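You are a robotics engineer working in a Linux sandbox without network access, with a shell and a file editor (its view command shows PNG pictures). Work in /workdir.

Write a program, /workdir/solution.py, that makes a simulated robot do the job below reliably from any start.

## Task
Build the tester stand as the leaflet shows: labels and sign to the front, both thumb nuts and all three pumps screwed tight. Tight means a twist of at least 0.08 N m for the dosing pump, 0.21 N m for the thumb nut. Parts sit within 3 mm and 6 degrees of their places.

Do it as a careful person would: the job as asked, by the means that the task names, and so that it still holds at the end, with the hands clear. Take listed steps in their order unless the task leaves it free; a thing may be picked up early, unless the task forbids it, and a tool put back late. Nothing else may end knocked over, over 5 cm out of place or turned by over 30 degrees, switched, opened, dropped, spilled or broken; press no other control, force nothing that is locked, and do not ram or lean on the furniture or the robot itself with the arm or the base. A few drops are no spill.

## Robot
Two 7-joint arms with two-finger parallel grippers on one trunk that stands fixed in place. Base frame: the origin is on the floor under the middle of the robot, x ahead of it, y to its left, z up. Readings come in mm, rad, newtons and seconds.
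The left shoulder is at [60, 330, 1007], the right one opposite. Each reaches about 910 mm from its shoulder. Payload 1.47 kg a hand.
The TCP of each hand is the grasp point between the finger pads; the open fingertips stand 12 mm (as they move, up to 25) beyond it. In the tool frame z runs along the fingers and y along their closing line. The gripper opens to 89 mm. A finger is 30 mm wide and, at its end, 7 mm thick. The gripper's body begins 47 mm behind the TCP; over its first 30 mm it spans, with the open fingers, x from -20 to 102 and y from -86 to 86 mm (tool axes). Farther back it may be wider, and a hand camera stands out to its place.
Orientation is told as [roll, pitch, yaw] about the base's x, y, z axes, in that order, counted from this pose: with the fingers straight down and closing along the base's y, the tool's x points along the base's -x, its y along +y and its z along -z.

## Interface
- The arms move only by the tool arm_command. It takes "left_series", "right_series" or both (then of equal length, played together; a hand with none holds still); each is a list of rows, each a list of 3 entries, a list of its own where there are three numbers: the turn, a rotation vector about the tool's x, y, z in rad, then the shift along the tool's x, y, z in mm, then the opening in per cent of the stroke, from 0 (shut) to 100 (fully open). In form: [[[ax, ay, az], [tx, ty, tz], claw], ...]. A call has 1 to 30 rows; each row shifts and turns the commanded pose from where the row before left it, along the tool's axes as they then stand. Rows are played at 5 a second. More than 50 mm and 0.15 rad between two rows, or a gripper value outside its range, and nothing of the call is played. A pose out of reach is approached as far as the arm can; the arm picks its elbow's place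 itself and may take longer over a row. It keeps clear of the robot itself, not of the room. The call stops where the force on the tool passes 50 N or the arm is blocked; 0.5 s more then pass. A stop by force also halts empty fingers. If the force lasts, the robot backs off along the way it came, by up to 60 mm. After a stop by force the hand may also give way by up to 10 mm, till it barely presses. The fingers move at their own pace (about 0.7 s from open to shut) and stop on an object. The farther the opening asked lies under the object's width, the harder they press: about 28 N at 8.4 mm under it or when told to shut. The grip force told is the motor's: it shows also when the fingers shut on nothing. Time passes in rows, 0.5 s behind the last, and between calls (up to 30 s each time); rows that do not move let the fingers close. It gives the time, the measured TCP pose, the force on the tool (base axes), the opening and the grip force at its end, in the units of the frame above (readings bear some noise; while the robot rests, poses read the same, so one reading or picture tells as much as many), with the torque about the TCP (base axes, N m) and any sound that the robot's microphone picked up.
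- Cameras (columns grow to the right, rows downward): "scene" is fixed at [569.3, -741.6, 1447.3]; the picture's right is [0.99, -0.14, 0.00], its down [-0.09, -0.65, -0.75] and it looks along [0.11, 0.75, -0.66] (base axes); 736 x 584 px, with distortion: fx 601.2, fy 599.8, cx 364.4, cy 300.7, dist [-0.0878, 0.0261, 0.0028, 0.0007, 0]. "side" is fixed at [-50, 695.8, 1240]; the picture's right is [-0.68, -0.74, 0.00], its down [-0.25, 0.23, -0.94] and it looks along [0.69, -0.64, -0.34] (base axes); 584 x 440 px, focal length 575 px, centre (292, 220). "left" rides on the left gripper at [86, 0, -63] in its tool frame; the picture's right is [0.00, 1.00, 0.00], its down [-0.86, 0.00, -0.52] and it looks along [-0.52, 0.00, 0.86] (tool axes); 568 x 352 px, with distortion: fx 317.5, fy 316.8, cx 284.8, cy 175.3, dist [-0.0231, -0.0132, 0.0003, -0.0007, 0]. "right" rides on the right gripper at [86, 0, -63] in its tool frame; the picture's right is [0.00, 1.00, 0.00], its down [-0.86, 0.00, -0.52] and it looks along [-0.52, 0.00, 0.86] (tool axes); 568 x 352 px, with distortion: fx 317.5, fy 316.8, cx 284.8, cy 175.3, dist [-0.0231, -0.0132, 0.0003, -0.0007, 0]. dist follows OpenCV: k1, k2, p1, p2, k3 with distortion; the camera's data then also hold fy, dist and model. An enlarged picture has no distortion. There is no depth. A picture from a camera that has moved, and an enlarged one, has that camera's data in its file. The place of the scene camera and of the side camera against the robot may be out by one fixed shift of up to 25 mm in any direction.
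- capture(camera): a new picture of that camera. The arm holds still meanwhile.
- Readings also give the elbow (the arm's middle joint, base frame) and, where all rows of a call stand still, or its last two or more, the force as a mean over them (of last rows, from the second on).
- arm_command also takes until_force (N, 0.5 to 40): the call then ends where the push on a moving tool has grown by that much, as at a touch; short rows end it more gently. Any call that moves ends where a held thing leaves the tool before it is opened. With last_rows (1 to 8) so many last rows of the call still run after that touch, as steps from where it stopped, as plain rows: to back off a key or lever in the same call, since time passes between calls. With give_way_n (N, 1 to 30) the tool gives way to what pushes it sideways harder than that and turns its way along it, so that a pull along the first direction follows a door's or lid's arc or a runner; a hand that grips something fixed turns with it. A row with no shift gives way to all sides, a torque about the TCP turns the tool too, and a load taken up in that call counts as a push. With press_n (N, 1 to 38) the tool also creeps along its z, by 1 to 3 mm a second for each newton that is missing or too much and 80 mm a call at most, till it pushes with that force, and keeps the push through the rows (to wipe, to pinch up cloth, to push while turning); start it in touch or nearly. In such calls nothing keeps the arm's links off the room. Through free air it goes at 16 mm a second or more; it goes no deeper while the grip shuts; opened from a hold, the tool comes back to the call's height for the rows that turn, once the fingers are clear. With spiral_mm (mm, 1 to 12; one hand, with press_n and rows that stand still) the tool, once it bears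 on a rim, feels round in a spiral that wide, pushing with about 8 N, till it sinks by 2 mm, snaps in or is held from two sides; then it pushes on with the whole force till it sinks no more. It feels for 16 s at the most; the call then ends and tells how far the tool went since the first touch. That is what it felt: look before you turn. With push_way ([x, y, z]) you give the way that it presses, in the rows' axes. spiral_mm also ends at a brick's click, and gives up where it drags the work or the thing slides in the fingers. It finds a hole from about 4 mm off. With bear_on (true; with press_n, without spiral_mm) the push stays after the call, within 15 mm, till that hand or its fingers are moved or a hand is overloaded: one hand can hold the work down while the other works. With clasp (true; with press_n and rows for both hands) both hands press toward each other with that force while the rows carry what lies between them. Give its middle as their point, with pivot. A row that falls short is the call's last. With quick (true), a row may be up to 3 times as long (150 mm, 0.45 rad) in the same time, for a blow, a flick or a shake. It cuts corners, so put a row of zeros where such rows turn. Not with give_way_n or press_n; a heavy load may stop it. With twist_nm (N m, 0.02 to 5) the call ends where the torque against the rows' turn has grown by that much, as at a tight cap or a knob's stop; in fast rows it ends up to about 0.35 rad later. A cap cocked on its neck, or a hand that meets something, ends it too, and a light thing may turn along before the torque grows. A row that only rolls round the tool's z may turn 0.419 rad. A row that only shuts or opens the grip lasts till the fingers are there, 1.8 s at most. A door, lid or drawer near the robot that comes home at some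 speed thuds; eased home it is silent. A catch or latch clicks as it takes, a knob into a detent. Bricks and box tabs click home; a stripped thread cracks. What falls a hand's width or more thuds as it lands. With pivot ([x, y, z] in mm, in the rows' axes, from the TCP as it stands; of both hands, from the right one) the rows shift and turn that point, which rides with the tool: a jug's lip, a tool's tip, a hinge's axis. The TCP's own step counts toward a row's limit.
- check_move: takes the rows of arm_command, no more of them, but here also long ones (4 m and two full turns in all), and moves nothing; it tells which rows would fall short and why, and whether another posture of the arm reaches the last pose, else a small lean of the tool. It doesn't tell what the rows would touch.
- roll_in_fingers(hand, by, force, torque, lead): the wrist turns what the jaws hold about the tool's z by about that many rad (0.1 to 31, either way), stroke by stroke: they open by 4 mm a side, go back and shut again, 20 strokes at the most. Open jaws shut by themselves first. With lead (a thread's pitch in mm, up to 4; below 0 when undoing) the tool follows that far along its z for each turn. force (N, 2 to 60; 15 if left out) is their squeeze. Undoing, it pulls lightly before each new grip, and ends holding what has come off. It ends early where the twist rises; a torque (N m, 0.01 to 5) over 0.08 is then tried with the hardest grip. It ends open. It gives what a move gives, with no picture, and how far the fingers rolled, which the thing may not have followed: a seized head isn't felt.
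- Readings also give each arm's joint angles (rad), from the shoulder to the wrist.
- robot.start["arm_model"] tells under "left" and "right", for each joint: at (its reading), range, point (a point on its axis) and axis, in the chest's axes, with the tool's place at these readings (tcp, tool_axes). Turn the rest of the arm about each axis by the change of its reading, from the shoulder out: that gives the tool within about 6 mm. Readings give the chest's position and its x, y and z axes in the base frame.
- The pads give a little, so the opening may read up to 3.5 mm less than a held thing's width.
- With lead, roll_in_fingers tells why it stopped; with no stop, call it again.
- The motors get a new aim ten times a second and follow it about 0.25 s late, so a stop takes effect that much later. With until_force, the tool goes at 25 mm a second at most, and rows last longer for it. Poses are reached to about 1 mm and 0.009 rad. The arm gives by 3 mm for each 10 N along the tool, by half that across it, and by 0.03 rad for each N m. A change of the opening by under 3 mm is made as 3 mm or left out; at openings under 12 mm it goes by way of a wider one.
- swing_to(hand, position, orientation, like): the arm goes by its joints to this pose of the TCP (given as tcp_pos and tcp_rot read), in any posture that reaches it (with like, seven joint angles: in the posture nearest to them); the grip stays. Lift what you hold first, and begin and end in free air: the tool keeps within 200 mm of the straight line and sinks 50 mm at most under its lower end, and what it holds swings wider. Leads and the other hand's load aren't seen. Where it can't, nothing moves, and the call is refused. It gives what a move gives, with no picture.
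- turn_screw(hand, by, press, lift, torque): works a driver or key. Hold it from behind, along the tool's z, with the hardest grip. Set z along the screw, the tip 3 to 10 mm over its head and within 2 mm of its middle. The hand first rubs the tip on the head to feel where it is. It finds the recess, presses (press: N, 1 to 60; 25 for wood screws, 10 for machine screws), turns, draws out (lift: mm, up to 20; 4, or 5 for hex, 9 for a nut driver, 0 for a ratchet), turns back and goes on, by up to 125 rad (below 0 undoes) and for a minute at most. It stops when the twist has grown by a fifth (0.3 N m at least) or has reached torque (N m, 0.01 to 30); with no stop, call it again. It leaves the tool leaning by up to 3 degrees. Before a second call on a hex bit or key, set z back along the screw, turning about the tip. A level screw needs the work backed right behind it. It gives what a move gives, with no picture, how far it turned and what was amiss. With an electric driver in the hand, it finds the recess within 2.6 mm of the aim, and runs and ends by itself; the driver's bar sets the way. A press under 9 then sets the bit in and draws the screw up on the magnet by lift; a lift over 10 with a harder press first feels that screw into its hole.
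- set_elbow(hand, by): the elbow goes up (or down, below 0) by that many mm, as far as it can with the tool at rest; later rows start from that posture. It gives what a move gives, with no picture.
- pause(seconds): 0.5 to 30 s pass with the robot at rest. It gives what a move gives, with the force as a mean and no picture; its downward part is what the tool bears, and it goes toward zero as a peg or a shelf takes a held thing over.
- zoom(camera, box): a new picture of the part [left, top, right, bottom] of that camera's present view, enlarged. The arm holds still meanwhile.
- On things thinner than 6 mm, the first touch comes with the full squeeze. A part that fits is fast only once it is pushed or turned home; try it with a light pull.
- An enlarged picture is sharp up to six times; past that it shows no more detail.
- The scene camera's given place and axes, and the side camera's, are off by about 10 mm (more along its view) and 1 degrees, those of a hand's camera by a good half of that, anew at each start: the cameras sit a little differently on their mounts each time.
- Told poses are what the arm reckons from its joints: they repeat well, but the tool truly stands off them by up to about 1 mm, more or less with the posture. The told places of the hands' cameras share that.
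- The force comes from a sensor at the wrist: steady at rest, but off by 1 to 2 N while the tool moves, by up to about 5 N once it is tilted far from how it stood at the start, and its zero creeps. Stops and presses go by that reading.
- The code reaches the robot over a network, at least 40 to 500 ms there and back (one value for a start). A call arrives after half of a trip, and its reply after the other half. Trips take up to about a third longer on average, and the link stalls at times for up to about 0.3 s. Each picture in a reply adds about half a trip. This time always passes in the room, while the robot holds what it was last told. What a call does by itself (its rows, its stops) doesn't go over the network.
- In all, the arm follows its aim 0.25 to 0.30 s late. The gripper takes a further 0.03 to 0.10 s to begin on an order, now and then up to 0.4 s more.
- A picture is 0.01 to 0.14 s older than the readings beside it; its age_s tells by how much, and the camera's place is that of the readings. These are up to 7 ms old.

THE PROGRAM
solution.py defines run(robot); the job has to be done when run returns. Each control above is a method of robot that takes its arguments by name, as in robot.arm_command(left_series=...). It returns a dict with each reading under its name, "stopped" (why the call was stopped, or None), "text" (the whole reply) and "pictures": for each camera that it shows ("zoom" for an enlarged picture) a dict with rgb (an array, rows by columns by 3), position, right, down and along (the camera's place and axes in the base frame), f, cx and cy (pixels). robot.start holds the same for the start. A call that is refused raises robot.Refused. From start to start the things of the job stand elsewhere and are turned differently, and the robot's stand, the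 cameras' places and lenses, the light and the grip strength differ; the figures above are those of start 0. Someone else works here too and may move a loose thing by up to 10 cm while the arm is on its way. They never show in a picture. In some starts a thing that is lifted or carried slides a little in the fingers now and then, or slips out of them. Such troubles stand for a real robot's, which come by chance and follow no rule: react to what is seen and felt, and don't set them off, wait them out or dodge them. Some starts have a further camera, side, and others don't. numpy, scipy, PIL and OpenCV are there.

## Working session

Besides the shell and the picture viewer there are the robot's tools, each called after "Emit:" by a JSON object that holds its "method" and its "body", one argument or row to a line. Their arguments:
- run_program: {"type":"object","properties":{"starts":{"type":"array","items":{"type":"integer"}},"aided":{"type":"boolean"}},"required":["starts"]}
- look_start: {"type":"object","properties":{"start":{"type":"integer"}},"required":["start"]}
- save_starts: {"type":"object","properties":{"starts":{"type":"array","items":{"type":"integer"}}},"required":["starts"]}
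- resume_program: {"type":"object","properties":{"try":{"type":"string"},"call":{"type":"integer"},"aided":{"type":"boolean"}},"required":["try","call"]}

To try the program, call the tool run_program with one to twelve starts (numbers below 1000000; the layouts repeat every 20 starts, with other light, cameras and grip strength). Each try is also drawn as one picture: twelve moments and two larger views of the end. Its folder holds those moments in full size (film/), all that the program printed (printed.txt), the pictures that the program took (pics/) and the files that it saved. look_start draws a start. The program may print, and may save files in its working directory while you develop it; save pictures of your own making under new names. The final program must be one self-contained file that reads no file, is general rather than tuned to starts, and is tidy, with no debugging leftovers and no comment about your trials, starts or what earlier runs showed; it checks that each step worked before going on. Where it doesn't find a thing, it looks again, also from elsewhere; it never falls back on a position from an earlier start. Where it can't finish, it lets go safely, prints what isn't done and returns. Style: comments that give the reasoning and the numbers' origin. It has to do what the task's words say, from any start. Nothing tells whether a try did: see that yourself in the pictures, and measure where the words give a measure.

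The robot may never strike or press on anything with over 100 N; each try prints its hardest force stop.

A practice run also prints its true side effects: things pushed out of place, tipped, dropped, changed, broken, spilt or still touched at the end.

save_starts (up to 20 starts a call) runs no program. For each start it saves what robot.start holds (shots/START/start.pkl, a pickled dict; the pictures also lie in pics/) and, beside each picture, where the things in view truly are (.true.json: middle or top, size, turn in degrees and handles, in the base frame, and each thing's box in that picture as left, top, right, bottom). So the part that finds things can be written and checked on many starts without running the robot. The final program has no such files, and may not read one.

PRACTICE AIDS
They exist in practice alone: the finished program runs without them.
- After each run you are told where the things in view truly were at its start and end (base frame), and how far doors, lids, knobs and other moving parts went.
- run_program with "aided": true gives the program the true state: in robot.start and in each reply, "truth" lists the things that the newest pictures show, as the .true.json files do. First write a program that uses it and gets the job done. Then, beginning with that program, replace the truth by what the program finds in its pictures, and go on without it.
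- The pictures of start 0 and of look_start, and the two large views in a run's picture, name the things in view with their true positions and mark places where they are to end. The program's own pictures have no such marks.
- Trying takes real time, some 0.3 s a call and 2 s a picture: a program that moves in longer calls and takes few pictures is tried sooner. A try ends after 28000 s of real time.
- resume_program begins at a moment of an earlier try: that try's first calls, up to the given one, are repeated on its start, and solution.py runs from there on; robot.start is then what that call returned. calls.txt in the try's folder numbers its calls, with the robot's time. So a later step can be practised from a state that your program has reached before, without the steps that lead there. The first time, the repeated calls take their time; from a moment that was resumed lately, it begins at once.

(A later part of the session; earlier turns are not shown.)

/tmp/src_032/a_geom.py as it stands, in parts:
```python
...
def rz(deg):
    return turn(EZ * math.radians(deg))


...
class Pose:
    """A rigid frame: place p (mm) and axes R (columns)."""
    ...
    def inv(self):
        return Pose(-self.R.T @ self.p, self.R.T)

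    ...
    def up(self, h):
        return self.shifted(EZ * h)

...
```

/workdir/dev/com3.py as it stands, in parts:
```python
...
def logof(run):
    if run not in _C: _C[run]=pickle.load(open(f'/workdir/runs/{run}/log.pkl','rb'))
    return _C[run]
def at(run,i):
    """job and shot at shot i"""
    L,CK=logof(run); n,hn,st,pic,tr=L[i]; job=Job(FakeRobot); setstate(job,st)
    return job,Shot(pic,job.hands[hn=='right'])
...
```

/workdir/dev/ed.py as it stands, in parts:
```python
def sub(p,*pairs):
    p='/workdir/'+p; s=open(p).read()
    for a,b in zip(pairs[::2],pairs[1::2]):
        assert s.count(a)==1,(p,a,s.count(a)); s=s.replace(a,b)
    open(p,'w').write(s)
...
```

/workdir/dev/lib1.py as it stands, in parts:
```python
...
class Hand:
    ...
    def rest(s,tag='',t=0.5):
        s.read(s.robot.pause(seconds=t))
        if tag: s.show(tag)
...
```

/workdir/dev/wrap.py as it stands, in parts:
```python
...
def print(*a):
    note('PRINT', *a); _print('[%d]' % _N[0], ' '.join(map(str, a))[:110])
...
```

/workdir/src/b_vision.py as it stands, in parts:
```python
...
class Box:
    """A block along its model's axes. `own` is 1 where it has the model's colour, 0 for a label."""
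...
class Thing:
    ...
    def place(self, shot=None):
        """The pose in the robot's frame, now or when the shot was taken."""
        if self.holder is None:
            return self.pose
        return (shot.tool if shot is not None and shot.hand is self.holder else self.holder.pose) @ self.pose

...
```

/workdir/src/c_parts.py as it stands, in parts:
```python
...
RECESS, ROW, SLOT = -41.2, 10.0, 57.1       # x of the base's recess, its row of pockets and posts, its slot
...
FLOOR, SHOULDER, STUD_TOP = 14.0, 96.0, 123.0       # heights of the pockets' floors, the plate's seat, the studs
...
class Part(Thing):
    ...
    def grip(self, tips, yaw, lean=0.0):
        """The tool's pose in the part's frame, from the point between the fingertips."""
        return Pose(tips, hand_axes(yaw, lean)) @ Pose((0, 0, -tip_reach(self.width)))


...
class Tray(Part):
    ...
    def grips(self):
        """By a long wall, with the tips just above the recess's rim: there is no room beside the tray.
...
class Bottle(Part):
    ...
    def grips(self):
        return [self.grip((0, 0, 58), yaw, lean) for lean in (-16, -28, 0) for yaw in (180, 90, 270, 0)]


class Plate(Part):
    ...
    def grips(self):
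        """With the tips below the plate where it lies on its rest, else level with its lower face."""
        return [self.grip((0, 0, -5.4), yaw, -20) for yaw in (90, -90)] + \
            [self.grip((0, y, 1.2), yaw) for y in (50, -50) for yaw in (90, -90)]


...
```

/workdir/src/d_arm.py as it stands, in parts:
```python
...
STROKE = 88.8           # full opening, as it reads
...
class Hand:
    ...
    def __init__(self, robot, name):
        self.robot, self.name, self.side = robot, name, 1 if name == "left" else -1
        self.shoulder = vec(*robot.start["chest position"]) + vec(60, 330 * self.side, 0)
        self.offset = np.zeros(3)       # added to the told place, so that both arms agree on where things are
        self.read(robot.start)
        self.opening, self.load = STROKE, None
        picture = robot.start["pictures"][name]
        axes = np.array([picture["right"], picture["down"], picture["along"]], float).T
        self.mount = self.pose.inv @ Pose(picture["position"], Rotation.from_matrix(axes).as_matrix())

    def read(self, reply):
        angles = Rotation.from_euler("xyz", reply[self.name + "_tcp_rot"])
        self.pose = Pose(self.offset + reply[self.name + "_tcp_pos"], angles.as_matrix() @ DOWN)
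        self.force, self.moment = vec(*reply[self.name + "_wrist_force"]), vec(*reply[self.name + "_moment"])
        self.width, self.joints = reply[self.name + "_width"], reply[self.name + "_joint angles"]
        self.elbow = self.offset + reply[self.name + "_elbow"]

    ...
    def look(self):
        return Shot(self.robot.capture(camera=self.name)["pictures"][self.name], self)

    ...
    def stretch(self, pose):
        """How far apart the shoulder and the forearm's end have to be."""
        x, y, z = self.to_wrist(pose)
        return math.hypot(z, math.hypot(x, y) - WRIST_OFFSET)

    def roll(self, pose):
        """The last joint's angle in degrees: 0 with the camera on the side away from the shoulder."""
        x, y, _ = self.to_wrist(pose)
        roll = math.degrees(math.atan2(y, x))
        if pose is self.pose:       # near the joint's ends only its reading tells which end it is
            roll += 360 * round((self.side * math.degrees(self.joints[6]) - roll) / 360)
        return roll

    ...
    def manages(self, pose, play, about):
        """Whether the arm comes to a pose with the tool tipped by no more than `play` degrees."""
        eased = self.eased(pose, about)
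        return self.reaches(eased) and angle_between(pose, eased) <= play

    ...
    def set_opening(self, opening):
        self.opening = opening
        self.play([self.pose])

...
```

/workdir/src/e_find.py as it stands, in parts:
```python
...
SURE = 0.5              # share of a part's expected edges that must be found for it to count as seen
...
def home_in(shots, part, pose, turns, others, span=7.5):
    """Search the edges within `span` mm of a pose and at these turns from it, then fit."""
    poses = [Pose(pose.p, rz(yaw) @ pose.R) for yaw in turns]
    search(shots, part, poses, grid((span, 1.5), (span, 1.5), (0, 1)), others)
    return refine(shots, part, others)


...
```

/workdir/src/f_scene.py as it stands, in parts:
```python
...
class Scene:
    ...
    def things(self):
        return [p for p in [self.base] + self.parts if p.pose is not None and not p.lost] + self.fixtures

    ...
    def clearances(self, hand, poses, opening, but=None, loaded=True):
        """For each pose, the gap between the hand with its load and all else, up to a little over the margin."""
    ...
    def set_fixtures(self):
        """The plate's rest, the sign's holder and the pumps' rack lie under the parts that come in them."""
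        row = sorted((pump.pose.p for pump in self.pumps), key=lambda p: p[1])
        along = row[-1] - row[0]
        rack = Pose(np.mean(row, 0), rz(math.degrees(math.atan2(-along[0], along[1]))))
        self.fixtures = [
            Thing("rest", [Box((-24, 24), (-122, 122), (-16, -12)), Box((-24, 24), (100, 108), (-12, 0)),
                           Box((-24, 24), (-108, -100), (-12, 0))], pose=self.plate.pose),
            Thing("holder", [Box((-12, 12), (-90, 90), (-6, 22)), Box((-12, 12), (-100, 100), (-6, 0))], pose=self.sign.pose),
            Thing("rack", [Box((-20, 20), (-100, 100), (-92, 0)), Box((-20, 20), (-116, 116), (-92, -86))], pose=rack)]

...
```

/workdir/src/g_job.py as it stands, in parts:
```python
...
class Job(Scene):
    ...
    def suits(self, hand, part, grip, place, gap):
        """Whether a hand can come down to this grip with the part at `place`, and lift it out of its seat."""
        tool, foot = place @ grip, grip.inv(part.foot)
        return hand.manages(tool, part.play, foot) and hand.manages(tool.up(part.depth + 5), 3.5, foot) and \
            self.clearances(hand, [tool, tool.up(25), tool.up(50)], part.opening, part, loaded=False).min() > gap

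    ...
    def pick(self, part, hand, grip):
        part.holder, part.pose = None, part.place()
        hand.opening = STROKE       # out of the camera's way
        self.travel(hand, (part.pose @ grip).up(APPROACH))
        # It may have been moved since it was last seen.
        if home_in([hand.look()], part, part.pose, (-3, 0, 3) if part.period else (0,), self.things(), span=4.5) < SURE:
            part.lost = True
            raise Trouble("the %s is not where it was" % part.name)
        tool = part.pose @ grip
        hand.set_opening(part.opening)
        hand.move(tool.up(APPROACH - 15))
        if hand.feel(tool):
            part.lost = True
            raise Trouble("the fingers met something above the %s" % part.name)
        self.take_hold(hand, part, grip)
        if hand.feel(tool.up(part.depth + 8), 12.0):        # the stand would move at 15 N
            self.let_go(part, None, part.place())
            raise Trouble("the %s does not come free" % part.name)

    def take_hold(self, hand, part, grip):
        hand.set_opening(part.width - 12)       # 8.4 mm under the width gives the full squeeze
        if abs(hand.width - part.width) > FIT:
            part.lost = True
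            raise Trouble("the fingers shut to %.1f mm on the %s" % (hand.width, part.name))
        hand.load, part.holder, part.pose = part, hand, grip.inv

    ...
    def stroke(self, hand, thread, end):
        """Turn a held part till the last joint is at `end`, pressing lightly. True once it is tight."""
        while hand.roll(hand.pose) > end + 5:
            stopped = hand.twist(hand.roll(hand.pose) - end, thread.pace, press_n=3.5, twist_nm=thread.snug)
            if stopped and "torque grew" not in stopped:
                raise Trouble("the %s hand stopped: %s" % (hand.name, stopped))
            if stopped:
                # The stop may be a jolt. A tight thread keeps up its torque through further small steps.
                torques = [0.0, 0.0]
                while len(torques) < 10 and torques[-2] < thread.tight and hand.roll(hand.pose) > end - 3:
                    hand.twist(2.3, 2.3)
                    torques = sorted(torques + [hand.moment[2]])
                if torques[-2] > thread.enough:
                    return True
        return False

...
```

```bash
cd /workdir && cat > /tmp/d68.py <<'E'
exec(open('/workdir/dev/com3.py').read())
job,s=at('043_start68',38)
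L,CK=logof('043_start68')
for p in job.parts: print(p.name,p.pose,p.holder and p.holder.name,p.lost)
print(job.base.pose)
nut=[n for n in job.nuts if n.pose is None or n.lost]
print(nut)
nut=nut[0]; nut.pose=Pose((602,39,job.bench)); nut.lost=False
for g in nut.grips():
    for h in job.hands:
        tool=nut.pose@g; foot=g.inv(nut.foot)
        print(round(tool.yaw),h.name,h.manages(tool,nut.play,foot),round(h.stretch(tool)),round(h.roll(tool)),job.clearances(h,[tool,tool.up(25),tool.up(50)],nut.opening,nut,loaded=False))
E
python3 /tmp/d68.py; tail -5 runs/043_start67/printed.txt; ls runs/043_start67
```

```text
sign (769.9, 290.4, 745.7; yaw -0.2, tilt 0.0) None False
yellow bottle (10.0, 72.0, 14.0; yaw -0.0, tilt 0.0) base False
green bottle (10.0, 0.0, 14.0; yaw -0.0, tilt 0.0) base False
orange bottle (10.0, -72.0, 14.0; yaw -0.0, tilt 0.0) base False
locking plate (10.0, 0.0, 96.0; yaw -0.0, tilt 0.0) base False
drip tray (-41.2, 0.0, 14.0; yaw -0.0, tilt 0.0) base False
dosing pump (754.4, -370.0, 831.7; yaw 0.9, tilt 0.0) None False
dosing pump (754.3, -230.3, 831.7; yaw 0.7, tilt 0.0) None False
dosing pump (754.3, -300.2, 831.7; yaw 0.8, tilt 0.0) None False
thumb nut None None True
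thumb nut (10.0, -126.0, 101.0; yaw -56.8, tilt 0.0) base False
(699.5, -0.6, 741.3; yaw 0.1, tilt 0.0)
[<__main__.Nut object at 0x7f5eef8cd010>]
180 left True 539 28 [-13.96  -1.27   6.82]
180 right True 579 -34 [-13.96  -1.27   6.82]
150 left True 539 -2 [-11.18  -1.18   6.86]
150 right True 579 -64 [-11.18  -1.18   6.86]
-150 left True 539 58 [-14.86  -3.22   6.77]
-150 right True 579 -4 [-14.86  -3.22   6.77]
120 left True 539 -32 [-3.64  2.79 20.  ]
120 right True 579 -94 [-3.64  2.79 20.  ]
-120 left True 539 88 [-3.64  2.79 20.  ]
-120 right True 579 26 [-3.64  2.79 20.  ]
90 left True 539 -62 [-3.64  4.22 20.  ]
90 right True 579 -124 [-3.64  4.22 20.  ]
-90 left True 539 118 [-3.64  4.22 20.  ]
-90 right True 579 56 [-3.64  4.22 20.  ]
60 left True 539 -92 [-3.64  2.79 20.  ]
60 right True 579 -154 [-3.64  2.79 20.  ]
-60 left True 539 148 [-3.64  2.79 20.  ]
-60 right True 579 86 [-3.64  2.79 20.  ]
30 left True 539 -122 [-1.05  8.23 20.  ]
30 right False 579 176 [-1.05  8.23 20.  ]
-30 left False 539 178 [-1.11  8.18 20.  ]
-30 right True 579 116 [-1.11  8.18 20.  ]
[32] trouble: the right hand stopped: stopped in row 19 (right hand): the held thing left the tool; the commanded p
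[102] trouble: the left hand stopped: stopped in row 5 (left hand): the held thing left the tool; the commanded pose
[116] trouble: the left hand stopped: stopped in row 12 (left hand): the held thing left the tool; the commanded pos
[146] trouble: the fingers shut to 55.1 mm on the locking plate
calls 524 shots 68 wall 1225
calls.txt
film
film.png
log.pkl
pics
printed.txt
solution.py
trace.txt
```

```bash
cd /workdir && cat > /tmp/e.py <<'E'
exec(open('/workdir/dev/ed.py').read())
sub('src/c_parts.py',
'''        """With the tips below the plate where it lies on its rest, else level with its lower face."""
        return [self.grip((0, 0, -5.4), yaw, -20) for yaw in (90, -90)] + \\
            [self.grip((0, y, 1.2), yaw) for y in (50, -50) for yaw in (90, -90)]
''','''        """In the middle, the tips' lower corner 3 mm above the board of its rest."""
        return [self.grip((0, 0, -9 + 15 * math.sin(math.radians(-lean))), yaw, lean)
                for lean in (-12, -16, -20) for yaw in (90, -90)]
''')
sub('src/f_scene.py','''Box((-24, 24), (-122, 122), (-16, -12))''','''Box((-27, 27), (-122, 122), (-16, -12))''')
sub('src/g_job.py',
'''        if home_in([hand.look()], part, part.pose, (-3, 0, 3) if part.period else (0,), self.things(), span=4.5) < SURE:
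''','''        turns = np.linspace(-18, 18, 13) if part.period else (0,)
        if home_in([hand.look()], part, part.pose, turns, self.things(), span=4.5) < SURE:
''',
'''        hand.set_opening(part.width - 12)       # 8.4''','''        hand.idle = hand.moment[2]
        hand.set_opening(part.width - 12)       # 8.4''',
'''torques + [hand.moment[2]])''','''torques + [hand.moment[2] - hand.idle])''')
sub('src/d_arm.py','''        self.opening, self.load = STROKE, None
''','''        self.opening, self.load = STROKE, None
        self.idle = 0.0                 # what the torque about the vertical read before the last grip: its zero creeps
''')
E
python3 /tmp/e.py; cat > /tmp/d.py <<'E'
exec(open('/workdir/dev/com3.py').read())
job,s=at('043_start68',9)
p=job.plate
goals=[job.base.pose@Pose((ROW,0,SHOULDER),rz(y)) for y in (0,180)]
for g in p.grips():
    for h in job.hands:
        print(h.name, g, job.suits(h,p,g,p.place(),1.5), [job.suits(h,p,g,x,1.0) for x in goals], [round(h.stretch(x@g)) for x in goals], [round(h.stretch((x@g).up(32))) for x in goals])
E
dev/b.sh; python3 /tmp/d.py; cat dev/com2.py | head -40
```

```text
1769 solution.py
import sys,json,glob,time,pickle
exec(open('/workdir/dev/util.py').read())
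for _f in sorted(glob.glob('/workdir/src/*.py')): exec(compile(open(_f).read(),_f,'exec'))
class FakeHand:
    def __init__(s,name):
        s.name=name; s.width=88.8; s.side=1 if name=='left' else -1
        a=math.radians(31.144)
        s.told_mount=Pose([86.2,0,-62.4],np.array([[0,1,0],[-math.cos(a),0,-math.sin(a)],[-math.sin(a),0,math.cos(a)]]).T); s.mount=s.told_mount; s.pose=Pose()
def mstr(H): return '%s %s'%(H.mount.p-H.told_mount.p,np.degrees(turn_of(H.mount.R@H.told_mount.R.T)))
def loadlog(f):
    H={n:FakeHand(n) for n in ('left','right')}; out=[]
    for tag,n,p,R,w,c in pickle.load(open(f,'rb')):
        H[n].width=w; H[n].pose=Pose(p,R); s=Shot(c,H[n]); s.tag=tag; s.pic=c; out.append(s)
    return H,out
def truth(k):
    th={}
    for f in glob.glob(f'/workdir/shots/{k%20}/pics/*.true.json'):
        for t in json.load(open(f))['things']: th[(t['name'],tuple(t['centre']))]=t
    T=[t for k,t in sorted(th.items())]; out=[]
    bs=sorted([t for t in T if 'bottle' in t['name']],key=lambda t:t['centre'][1])
    def P(t): return Pose(t['centre'][:2]+[t['foot_top_z'][0]],rz(t['yaw']+90))
    for t,(c,f) in zip(bs,(('orange',orange),('yellow',yellow),('green',green))):
        o=Bottle(c,f); o.pose=P(t); out.append(o)
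    for t in T:
        n=t['name'].split()[-1]
        o={'plate':Plate,'tray':Tray,'sign':Sign,'nut':lambda:Nut('nut'),'pump':lambda:Pump('pump')}.get(n,lambda:None)()
        if o: o.pose=P(t).shifted([7,0,78] if n=='pump' else [0,0,0]); out.append(o)
    b=Base(); b.pose=Pose([700,0,740])
    return [b]+out
def draw(shot,outs,sc=2,tol=1.3,im=None):
    if im is None: im=cv2.resize(np.clip(shot.rgb,0,255).astype(np.uint8),None,fx=sc,fy=sc,interpolation=cv2.INTER_CUBIC)
    for o in outs:
        if o.shot is not shot: continue
        ok=(o.weight>0)&(np.abs(o.misfit())<tol) if hasattr(o,'weight') else np.ones(len(o.points),bool)
        for p,g in zip(o.pixels(),ok):
            cv2.circle(im,tuple(int(round(((v+.5)*sc-.5)*16)) for v in p),14,(0,255,255) if g else (255,0,0),-1,cv2.LINE_AA,4)
    return im
def wire(shot,thing,sc=3,col=(255,0,0)):
    im=cv2.resize(np.clip(shot.rgb,0,255).astype(np.uint8),None,fx=sc,fy=sc,interpolation=cv2.INTER_CUBIC)
    for th in (thing if isinstance(thing,list) else [thing]):Traceback (most recent call last):
  File "/tmp/d.py", line 7, in <module>
    print(h.name, g, job.suits(h,p,g,p.place(),1.5), [job.suits(h,p,g,x,1.0) for x in goals], [round(h.stretch(x@g)) for x in goals], [round(h.stretch((x@g).up(32))) for x in goals])
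                     ~~~~~~~~~^^^^^^^^^^^^^^^^^^^^^
  File "/workdir/src/g_job.py", line 21, in suits
    tool, foot = place @ grip, grip.inv(part.foot)
                 ~~~~~~^~~~~~
TypeError: unsupported operand type(s) for @: 'NoneType' and 'Pose'
```

```bash
cd /workdir && sed -i "s/at('043_start68',9)/at('043_start68',16)/" /tmp/d.py && python3 /tmp/d.py
```

```text
left (0.0, 4.8, 16.5; yaw 90.0, tilt 12.0) True [np.True_, False] [635, 687] [640, 692]
right (0.0, 4.8, 16.5; yaw 90.0, tilt 12.0) False [False, np.True_] [686, 634] [691, 639]
left (0.0, -4.8, 16.5; yaw -90.0, tilt 12.0) True [False, np.True_] [687, 635] [692, 640]
right (0.0, -4.8, 16.5; yaw -90.0, tilt 12.0) False [np.True_, False] [634, 686] [639, 691]
left (0.0, 6.3, 17.1; yaw 90.0, tilt 16.0) True [np.True_, False] [628, 697] [632, 702]
right (0.0, 6.3, 17.1; yaw 90.0, tilt 16.0) False [False, np.True_] [696, 626] [701, 631]
left (0.0, -6.3, 17.1; yaw -90.0, tilt 16.0) True [False, np.True_] [697, 628] [702, 632]
right (0.0, -6.3, 17.1; yaw -90.0, tilt 16.0) False [np.True_, False] [626, 696] [631, 701]
left (0.0, 7.8, 17.6; yaw 90.0, tilt 20.0) True [np.True_, False] [621, 707] [625, 711]
right (0.0, 7.8, 17.6; yaw 90.0, tilt 20.0) False [False, np.True_] [705, 620] [710, 624]
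left (0.0, -7.8, 17.6; yaw -90.0, tilt 20.0) True [False, np.True_] [707, 621] [711, 625]
right (0.0, -7.8, 17.6; yaw -90.0, tilt 20.0) False [np.True_, False] [620, 705] [624, 710]
```

Emit:
{"method": "run_program", "body": {
  "starts": [72,73,74,75,76,77,78,79,80,81,82,83]
}}

```text
start 72: the program ran to its end; ended at 965 s after 480 calls; force stops 0; side effects: none; picture: runs/044_start72/film.png
truly, at the start (base frame, mm): tester bottle middle [564.0, 304.0, 792.0], turned -64.0 degrees; tester bottle middle [574.0, 433.0, 792.0], turned -112.0 degrees; tester bottle middle [596.0, 191.0, 792.0], turned -102.0 degrees; locking plate middle [685.0, 330.0, 758.0], turned -90.0 degrees; drip tray middle [681.0, -312.0, 749.0], turned -92.0 degrees; tester sign middle [770.0, 290.0, 841.0], turned -90.0 degrees; dosing pump middle [748.0, -230.0, 812.0], turned -90.0 degrees; dosing pump middle [748.0, -300.0, 812.0], turned -90.0 degrees; dosing pump middle [748.0, -370.0, 812.0], turned -90.0 degrees; thumb nut middle [565.0, -232.0, 748.0], turned -117.0 degrees; thumb nut middle [524.0, -281.0, 748.0], turned -88.0 degrees; tester stand base middle [700.0, 0.0, 801.0], turned -90.0 degrees
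truly, at the end (base frame, mm): tester bottle middle [710.0, 72.0, 806.0], turned -92.0 degrees; tester bottle middle [710.0, 0.0, 806.0], turned -91.0 degrees; tester bottle middle [710.0, -72.0, 806.0], turned -92.0 degrees; locking plate middle [709.0, 1.0, 839.0], turned -90.0 degrees; drip tray middle [658.0, 1.0, 763.0], turned -90.0 degrees; tester sign middle [757.0, 0.0, 849.0], turned -90.0 degrees; dosing pump middle [703.0, 71.0, 827.0], turned -84.0 degrees; dosing pump middle [703.0, 0.0, 827.0], turned -91.0 degrees; dosing pump middle [703.0, -72.0, 827.0], turned -92.0 degrees; thumb nut middle [710.0, 126.0, 850.0], turned -138.0 degrees; thumb nut middle [710.0, -126.0, 850.0], turned -117.0 degrees
[33] trouble: the fingers shut to 0.0 mm on the drip tray
calls 480 shots 57 wall 1139

start 73: the program ran to its end; ended at 1083 s after 507 calls; force stops 0; side effects: none; picture: runs/044_start73/film.png
truly, at the start (base frame, mm): tester bottle middle [556.0, 307.0, 792.0], turned -67.0 degrees; tester bottle middle [563.0, 403.0, 792.0], turned -116.0 degrees; tester bottle middle [558.0, 123.0, 792.0], turned -114.0 degrees; locking plate middle [685.0, 330.0, 758.0], turned -90.0 degrees; drip tray middle [652.0, -301.0, 749.0], turned -88.0 degrees; tester sign middle [770.0, 290.0, 841.0], turned -90.0 degrees; dosing pump middle [748.0, -230.0, 812.0], turned -90.0 degrees; dosing pump middle [748.0, -300.0, 812.0], turned -90.0 degrees; dosing pump middle [748.0, -370.0, 812.0], turned -90.0 degrees; thumb nut middle [576.0, -226.0, 748.0], turned -114.0 degrees; thumb nut middle [531.0, -307.0, 748.0], turned -97.0 degrees
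truly, at the end (base frame, mm): tester bottle middle [709.0, 72.0, 806.0], turned -91.0 degrees; tester bottle middle [709.0, 0.0, 806.0], turned -91.0 degrees; tester bottle middle [710.0, -72.0, 806.0], turned -91.0 degrees; locking plate middle [710.0, 0.0, 839.0], turned -90.0 degrees; drip tray middle [658.0, 0.0, 763.0], turned -90.0 degrees; tester sign middle [756.0, 1.0, 849.0], turned -90.0 degrees; dosing pump middle [702.0, 72.0, 827.0], turned -91.0 degrees; dosing pump middle [703.0, 0.0, 827.0], turned -92.0 degrees; dosing pump middle [703.0, -72.0, 827.0], turned -92.0 degrees; thumb nut middle [709.0, 126.0, 850.0], turned -122.0 degrees; thumb nut middle [710.0, -126.0, 850.0], turned -128.0 degrees
[33] trouble: the fingers shut to 0.0 mm on the drip tray
calls 507 shots 61 wall 1294

start 74: the program ran to its end; ended at 1006 s after 485 calls; force stops 0; side effects: none; picture: runs/044_start74/film.png
truly, at the start (base frame, mm): tester bottle middle [592.0, 315.0, 792.0], turned -90.0 degrees; tester bottle middle [554.0, 395.0, 792.0], turned -131.0 degrees; tester bottle middle [561.0, 223.0, 792.0], turned -71.0 degrees; locking plate middle [685.0, 330.0, 758.0], turned -90.0 degrees; drip tray middle [653.0, -332.0, 749.0], turned -94.0 degrees; tester sign middle [770.0, 290.0, 841.0], turned -90.0 degrees; dosing pump middle [748.0, -230.0, 812.0], turned -90.0 degrees; dosing pump middle [748.0, -300.0, 812.0], turned -90.0 degrees; dosing pump middle [748.0, -370.0, 812.0], turned -90.0 degrees; thumb nut middle [589.0, -239.0, 748.0], turned -58.0 degrees; thumb nut middle [538.0, -299.0, 748.0], turned -91.0 degrees
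truly, at the end (base frame, mm): tester bottle middle [710.0, 72.0, 806.0], turned -92.0 degrees; tester bottle middle [710.0, 0.0, 806.0], turned -91.0 degrees; tester bottle middle [710.0, -72.0, 806.0], turned -92.0 degrees; locking plate middle [711.0, -1.0, 839.0], turned -90.0 degrees; drip tray middle [659.0, 0.0, 763.0], turned -90.0 degrees; tester sign middle [760.0, -1.0, 849.0], turned -90.0 degrees; dosing pump middle [703.0, 72.0, 827.0], turned -91.0 degrees; dosing pump middle [704.0, 2.0, 827.0], turned -107.0 degrees; dosing pump middle [704.0, -70.0, 827.0], turned -107.0 degrees; thumb nut middle [710.0, 126.0, 850.0], turned -94.0 degrees; thumb nut middle [710.0, -126.0, 850.0], turned -122.0 degrees
calls 485 shots 59 wall 1202

start 75: the program ran to its end; ended at 977 s after 460 calls; force stops 0; side effects: none; picture: runs/044_start75/film.png
truly, at the start (base frame, mm): tester bottle middle [586.0, 317.0, 792.0], turned -107.0 degrees; tester bottle middle [552.0, 394.0, 792.0], turned -83.0 degrees; tester bottle middle [563.0, 150.0, 792.0], turned -84.0 degrees; locking plate middle [685.0, 330.0, 758.0], turned -90.0 degrees; drip tray middle [678.0, -286.0, 749.0], turned -92.0 degrees; tester sign middle [770.0, 290.0, 841.0], turned -90.0 degrees; dosing pump middle [748.0, -230.0, 812.0], turned -90.0 degrees; dosing pump middle [748.0, -300.0, 812.0], turned -90.0 degrees; dosing pump middle [748.0, -370.0, 812.0], turned -90.0 degrees; thumb nut middle [532.0, -169.0, 748.0], turned -125.0 degrees; thumb nut middle [598.0, -239.0, 748.0], turned -72.0 degrees
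truly, at the end (base frame, mm): tester bottle middle [710.0, 71.0, 806.0], turned -92.0 degrees; tester bottle middle [710.0, 0.0, 806.0], turned -91.0 degrees; tester bottle middle [710.0, -73.0, 806.0], turned -92.0 degrees; locking plate middle [710.0, -1.0, 839.0], turned -90.0 degrees; drip tray middle [659.0, -1.0, 763.0], turned -90.0 degrees; tester sign middle [757.0, -1.0, 849.0], turned -90.0 degrees; dosing pump middle [703.0, 72.0, 827.0], turned -92.0 degrees; dosing pump middle [703.0, 0.0, 827.0], turned -91.0 degrees; dosing pump middle [703.0, -72.0, 827.0], turned -91.0 degrees; thumb nut middle [710.0, 125.0, 850.0], turned -136.0 degrees; thumb nut middle [710.0, -127.0, 850.0], turned -100.0 degrees
calls 460 shots 53 wall 1162

start 76: the program ran to its end; ended at 1053 s after 473 calls; force stops 0; side effects: none; picture: runs/044_start76/film.png
truly, at the start (base frame, mm): tester bottle middle [578.0, 288.0, 792.0], turned -100.0 degrees; tester bottle middle [595.0, 357.0, 792.0], turned -98.0 degrees; tester bottle middle [583.0, 154.0, 792.0], turned -88.0 degrees; locking plate middle [685.0, 330.0, 758.0], turned -90.0 degrees; drip tray middle [680.0, -269.0, 749.0], turned -89.0 degrees; tester sign middle [770.0, 290.0, 841.0], turned -90.0 degrees; dosing pump middle [748.0, -230.0, 812.0], turned -90.0 degrees; dosing pump middle [748.0, -300.0, 812.0], turned -90.0 degrees; dosing pump middle [748.0, -370.0, 812.0], turned -90.0 degrees; thumb nut middle [541.0, -176.0, 748.0], turned -105.0 degrees; thumb nut middle [581.0, -315.0, 748.0], turned -68.0 degrees; tester stand base middle [700.0, 0.0, 801.0], turned -90.0 degrees
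truly, at the end (base frame, mm): tester bottle middle [710.0, 72.0, 806.0], turned -92.0 degrees; tester bottle middle [710.0, 0.0, 806.0], turned -91.0 degrees; tester bottle middle [710.0, -72.0, 806.0], turned -92.0 degrees; locking plate middle [710.0, 0.0, 839.0], turned -90.0 degrees; drip tray middle [658.0, 0.0, 763.0], turned -90.0 degrees; tester sign middle [757.0, 0.0, 849.0], turned -90.0 degrees; dosing pump middle [703.0, 72.0, 827.0], turned -90.0 degrees; dosing pump middle [703.0, 0.0, 827.0], turned -91.0 degrees; dosing pump middle [703.0, -72.0, 827.0], turned -92.0 degrees; thumb nut middle [710.0, 126.0, 850.0], turned -140.0 degrees; thumb nut middle [710.0, -126.0, 850.0], turned -96.0 degrees
calls 473 shots 52 wall 1245

start 77: the program ran to its end; ended at 1072 s after 525 calls; force stops 0; side effects: none; picture: runs/044_start77/film.png
truly, at the start (base frame, mm): tester bottle middle [595.0, 301.0, 792.0], turned -98.0 degrees; tester bottle middle [594.0, 372.0, 792.0], turned -114.0 degrees; tester bottle middle [558.0, 213.0, 792.0], turned -77.0 degrees; locking plate middle [685.0, 330.0, 758.0], turned -90.0 degrees; drip tray middle [620.0, -292.0, 749.0], turned -93.0 degrees; tester sign middle [770.0, 290.0, 841.0], turned -90.0 degrees; dosing pump middle [748.0, -230.0, 812.0], turned -90.0 degrees; dosing pump middle [748.0, -300.0, 812.0], turned -90.0 degrees; dosing pump middle [748.0, -370.0, 812.0], turned -90.0 degrees; thumb nut middle [542.0, -251.0, 748.0], turned -91.0 degrees; thumb nut middle [555.0, -326.0, 748.0], turned -90.0 degrees
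truly, at the end (base frame, mm): tester bottle middle [710.0, 72.0, 806.0], turned -91.0 degrees; tester bottle middle [710.0, 0.0, 806.0], turned -91.0 degrees; tester bottle middle [710.0, -72.0, 806.0], turned -92.0 degrees; locking plate middle [710.0, 0.0, 839.0], turned -90.0 degrees; drip tray middle [659.0, 1.0, 763.0], turned -90.0 degrees; tester sign middle [757.0, 0.0, 849.0], turned -90.0 degrees; dosing pump middle [703.0, 71.0, 827.0], turned -85.0 degrees; dosing pump middle [703.0, 1.0, 827.0], turned -101.0 degrees; dosing pump middle [703.0, -73.0, 827.0], turned -86.0 degrees; thumb nut middle [710.0, 126.0, 850.0], turned -104.0 degrees; thumb nut middle [710.0, -126.0, 850.0], turned -118.0 degrees
[190] trouble: the right hand stopped: stopped in row 8 (right hand): the held thing left the tool; the commanded po
[204] trouble: the right hand stopped: stopped in row 7 (right hand): the held thing left the tool; the commanded po
calls 525 shots 65 wall 1275

start 78: the program ran to its end; ended at 982 s after 474 calls; force stops 0; side effects: none; picture: runs/044_start78/film.png
truly, at the start (base frame, mm): tester bottle middle [576.0, 302.0, 792.0], turned -68.0 degrees; tester bottle middle [596.0, 429.0, 792.0], turned -122.0 degrees; tester bottle middle [544.0, 205.0, 792.0], turned -102.0 degrees; locking plate middle [685.0, 330.0, 758.0], turned -90.0 degrees; drip tray middle [676.0, -307.0, 749.0], turned -82.0 degrees; tester sign middle [770.0, 290.0, 841.0], turned -90.0 degrees; dosing pump middle [748.0, -230.0, 812.0], turned -90.0 degrees; dosing pump middle [748.0, -300.0, 812.0], turned -90.0 degrees; dosing pump middle [748.0, -370.0, 812.0], turned -90.0 degrees; thumb nut middle [580.0, -207.0, 748.0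], turned -108.0 degrees; thumb nut middle [555.0, -351.0, 748.0], turned -68.0 degrees
truly, at the end (base frame, mm): tester bottle middle [709.0, 72.0, 806.0], turned -91.0 degrees; tester bottle middle [709.0, 0.0, 806.0], turned -91.0 degrees; tester bottle middle [710.0, -72.0, 806.0], turned -91.0 degrees; locking plate middle [710.0, -1.0, 839.0], turned -90.0 degrees; drip tray middle [659.0, 1.0, 763.0], turned -90.0 degrees; tester sign middle [756.0, 0.0, 849.0], turned -90.0 degrees; dosing pump middle [702.0, 72.0, 827.0], turned -91.0 degrees; dosing pump middle [703.0, 0.0, 827.0], turned -91.0 degrees; dosing pump middle [703.0, -72.0, 827.0], turned -92.0 degrees; thumb nut middle [709.0, 126.0, 850.0], turned -123.0 degrees; thumb nut middle [710.0, -126.0, 850.0], turned -98.0 degrees
calls 474 shots 54 wall 1194

start 79: the program ran to its end; ended at 999 s after 471 calls; force stops 0; side effects: none; picture: runs/044_start79/film.png
truly, at the start (base frame, mm): tester bottle middle [609.0, 311.0, 792.0], turned -79.0 degrees; tester bottle middle [599.0, 441.0, 792.0], turned -114.0 degrees; tester bottle middle [590.0, 154.0, 792.0], turned -82.0 degrees; locking plate middle [685.0, 330.0, 758.0], turned -90.0 degrees; drip tray middle [662.0, -338.0, 749.0], turned -93.0 degrees; tester sign middle [770.0, 290.0, 841.0], turned -90.0 degrees; dosing pump middle [748.0, -230.0, 812.0], turned -90.0 degrees; dosing pump middle [748.0, -300.0, 812.0], turned -90.0 degrees; dosing pump middle [748.0, -370.0, 812.0], turned -90.0 degrees; thumb nut middle [558.0, -125.0, 748.0], turned -60.0 degrees; thumb nut middle [575.0, -294.0, 748.0], turned -75.0 degrees; tester stand base middle [700.0, 0.0, 801.0], turned -90.0 degrees
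truly, at the end (base frame, mm): tester bottle middle [710.0, 72.0, 806.0], turned -92.0 degrees; tester bottle middle [710.0, 0.0, 806.0], turned -91.0 degrees; tester bottle middle [710.0, -72.0, 806.0], turned -92.0 degrees; locking plate middle [711.0, -1.0, 839.0], turned -90.0 degrees; drip tray middle [659.0, 0.0, 763.0], turned -90.0 degrees; tester sign middle [759.0, 0.0, 849.0], turned -90.0 degrees; dosing pump middle [703.0, 72.0, 827.0], turned -91.0 degrees; dosing pump middle [703.0, 0.0, 827.0], turned -91.0 degrees; dosing pump middle [703.0, -72.0, 827.0], turned -92.0 degrees; thumb nut middle [710.0, 126.0, 850.0], turned -97.0 degrees; thumb nut middle [710.0, -126.0, 850.0], turned -95.0 degrees
[33] trouble: the fingers shut to 0.0 mm on the drip tray
calls 471 shots 57 wall 1172

start 80: the program ran to its end; ended at 1029 s after 489 calls; force stops 0; side effects: none; picture: runs/044_start80/film.png
truly, at the start (base frame, mm): tester bottle middle [586.0, 307.0, 792.0], turned -70.0 degrees; tester bottle middle [567.0, 406.0, 792.0], turned -103.0 degrees; tester bottle middle [568.0, 216.0, 792.0], turned -81.0 degrees; locking plate middle [685.0, 330.0, 758.0], turned -90.0 degrees; drip tray middle [638.0, -281.0, 749.0], turned -87.0 degrees; tester sign middle [770.0, 290.0, 841.0], turned -90.0 degrees; dosing pump middle [748.0, -230.0, 812.0], turned -90.0 degrees; dosing pump middle [748.0, -300.0, 812.0], turned -90.0 degrees; dosing pump middle [748.0, -370.0, 812.0], turned -90.0 degrees; thumb nut middle [558.0, -235.0, 748.0], turned -74.0 degrees; thumb nut middle [586.0, -297.0, 748.0], turned -90.0 degrees; tester stand base middle [700.0, 0.0, 801.0], turned -90.0 degrees
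truly, at the end (base frame, mm): tester bottle middle [710.0, 72.0, 806.0], turned -92.0 degrees; tester bottle middle [710.0, 0.0, 806.0], turned -91.0 degrees; tester bottle middle [710.0, -72.0, 806.0], turned -92.0 degrees; locking plate middle [710.0, -1.0, 839.0], turned -90.0 degrees; drip tray middle [659.0, -1.0, 763.0], turned -90.0 degrees; tester sign middle [759.0, 0.0, 849.0], turned -90.0 degrees; dosing pump middle [703.0, 73.0, 827.0], turned -99.0 degrees; dosing pump middle [703.0, 0.0, 827.0], turned -91.0 degrees; dosing pump middle [703.0, -72.0, 827.0], turned -92.0 degrees; thumb nut middle [710.0, 126.0, 850.0], turned -94.0 degrees; thumb nut middle [710.0, -126.0, 850.0], turned -141.0 degrees
[31] trouble: the fingers met something above the drip tray
[140] trouble: the right hand stopped: stopped in row 8 (right hand): the held thing left the tool; the commanded po
calls 489 shots 60 wall 1178

start 81: the program ran to its end; ended at 1947 s after 869 calls; force stops 0; side effects: none; picture: runs/044_start81/film.png
truly, at the start (base frame, mm): tester bottle middle [608.0, 303.0, 792.0], turned -88.0 degrees; tester bottle middle [572.0, 406.0, 792.0], turned -137.0 degrees; tester bottle middle [577.0, 151.0, 792.0], turned -111.0 degrees; locking plate middle [685.0, 330.0, 758.0], turned -90.0 degrees; drip tray middle [664.0, -268.0, 749.0], turned -91.0 degrees; tester sign middle [770.0, 290.0, 841.0], turned -90.0 degrees; dosing pump middle [748.0, -230.0, 812.0], turned -90.0 degrees; dosing pump middle [748.0, -300.0, 812.0], turned -90.0 degrees; dosing pump middle [748.0, -370.0, 812.0], turned -90.0 degrees; thumb nut middle [583.0, -94.0, 748.0], turned -74.0 degrees; thumb nut middle [550.0, -201.0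, 748.0], turned -91.0 degrees
truly, at the end (base frame, mm): tester bottle middle [710.0, 70.0, 806.0], turned -90.0 degrees; tester bottle middle [710.0, -1.0, 806.0], turned -90.0 degrees; tester bottle middle [710.0, -74.0, 806.0], turned -90.0 degrees; locking plate middle [710.0, -3.0, 839.0], turned -91.0 degrees; drip tray middle [658.0, -2.0, 763.0], turned -90.0 degrees; tester sign middle [772.0, 290.0, 841.0], turned -90.0 degrees; dosing pump middle [748.0, -230.0, 812.0], turned -90.0 degrees; dosing pump middle [748.0, -300.0, 812.0], turned -90.0 degrees; dosing pump middle [748.0, -370.0, 812.0], turned -90.0 degrees; thumb nut middle [583.0, -94.0, 748.0], turned -74.0 degrees; thumb nut middle [710.0, -128.0, 850.0], turned -125.0 degrees; tester stand base middle [700.0, -2.0, 801.0], turned -90.0 degrees; leaflet middle [998.0, 82.0, 873.0], turned -99.0 degrees
[38] trouble: the right hand stopped: stopped in row 5 (right hand): the held thing left the tool; the commanded po
[52] trouble: the right hand stopped: stopped in row 4 (right hand): the held thing left the tool; the commanded po
[162] trouble: the right hand stopped: stopped in row 5 (right hand): the held thing left the tool; the commanded po
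[260] trouble: the thumb nut does not come tight
[336] trouble: the thumb nut does not come tight
[412] trouble: the thumb nut does not come tight
[488] trouble: the thumb nut does not come tight
[564] trouble: the thumb nut does not come tight
[640] trouble: the thumb nut does not come tight
[716] trouble: the thumb nut does not come tight
[792] trouble: the thumb nut does not come tight
[868] trouble: the thumb nut does not come tight
GAVE UP the thumb nut could not be fitted
calls 869 shots 55 wall 2527

start 82: the program ran to its end; ended at 984 s after 473 calls; force stops 0; side effects: none; picture: runs/044_start82/film.png
truly, at the start (base frame, mm): tester bottle middle [580.0, 296.0, 792.0], turned -68.0 degrees; tester bottle middle [542.0, 411.0, 792.0], turned -118.0 degrees; tester bottle middle [553.0, 110.0, 792.0], turned -99.0 degrees; locking plate middle [685.0, 330.0, 758.0], turned -90.0 degrees; drip tray middle [615.0, -262.0, 749.0], turned -104.0 degrees; tester sign middle [770.0, 290.0, 841.0], turned -90.0 degrees; dosing pump middle [748.0, -230.0, 812.0], turned -90.0 degrees; dosing pump middle [748.0, -300.0, 812.0], turned -90.0 degrees; dosing pump middle [748.0, -370.0, 812.0], turned -90.0 degrees; thumb nut middle [542.0, -121.0, 748.0], turned -97.0 degrees; thumb nut middle [535.0, -291.0, 748.0], turned -105.0 degrees
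truly, at the end (base frame, mm): tester bottle middle [706.0, 73.0, 806.0], turned -91.0 degrees; tester bottle middle [708.0, 1.0, 806.0], turned -91.0 degrees; tester bottle middle [709.0, -71.0, 806.0], turned -91.0 degrees; locking plate middle [708.0, 0.0, 839.0], turned -89.0 degrees; drip tray middle [657.0, 1.0, 763.0], turned -89.0 degrees; tester sign middle [755.0, 2.0, 849.0], turned -89.0 degrees; dosing pump middle [700.0, 72.0, 827.0], turned -85.0 degrees; dosing pump middle [701.0, 1.0, 827.0], turned -91.0 degrees; dosing pump middle [702.0, -71.0, 827.0], turned -91.0 degrees; thumb nut middle [706.0, 127.0, 850.0], turned -109.0 degrees; thumb nut middle [710.0, -125.0, 850.0], turned -138.0 degrees
[84] trouble: the green bottle stopped 4.5 mm above its seat
calls 473 shots 56 wall 1179

start 83: the program ran to its end; ended at 1171 s after 536 calls; force stops 0; side effects: none; picture: runs/044_start83/film.png
truly, at the start (base frame, mm): tester bottle middle [586.0, 312.0, 792.0], turned -93.0 degrees; tester bottle middle [540.0, 410.0, 792.0], turned -113.0 degrees; tester bottle middle [560.0, 209.0, 792.0], turned -81.0 degrees; locking plate middle [685.0, 330.0, 758.0], turned -90.0 degrees; drip tray middle [611.0, -264.0, 749.0], turned -87.0 degrees; tester sign middle [770.0, 290.0, 841.0], turned -90.0 degrees; dosing pump middle [748.0, -230.0, 812.0], turned -90.0 degrees; dosing pump middle [748.0, -300.0, 812.0], turned -90.0 degrees; dosing pump middle [748.0, -370.0, 812.0], turned -90.0 degrees; thumb nut middle [548.0, -218.0, 748.0], turned -116.0 degrees; thumb nut middle [543.0, -270.0, 748.0], turned -105.0 degrees
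truly, at the end (base frame, mm): tester bottle middle [710.0, 72.0, 806.0], turned -92.0 degrees; tester bottle middle [710.0, 0.0, 806.0], turned -91.0 degrees; tester bottle middle [710.0, -72.0, 806.0], turned -92.0 degrees; locking plate middle [711.0, 0.0, 839.0], turned -90.0 degrees; drip tray middle [659.0, 0.0, 763.0], turned -90.0 degrees; tester sign middle [757.0, -1.0, 849.0], turned -90.0 degrees; dosing pump middle [703.0, 72.0, 827.0], turned -91.0 degrees; dosing pump middle [703.0, 0.0, 827.0], turned -92.0 degrees; dosing pump middle [703.0, -72.0, 827.0], turned -92.0 degrees; thumb nut middle [710.0, 126.0, 850.0], turned -140.0 degrees; thumb nut middle [710.0, -126.0, 850.0], turned -138.0 degrees
[523] trouble: the sign is not in its seat
calls 536 shots 68 wall 1299
```

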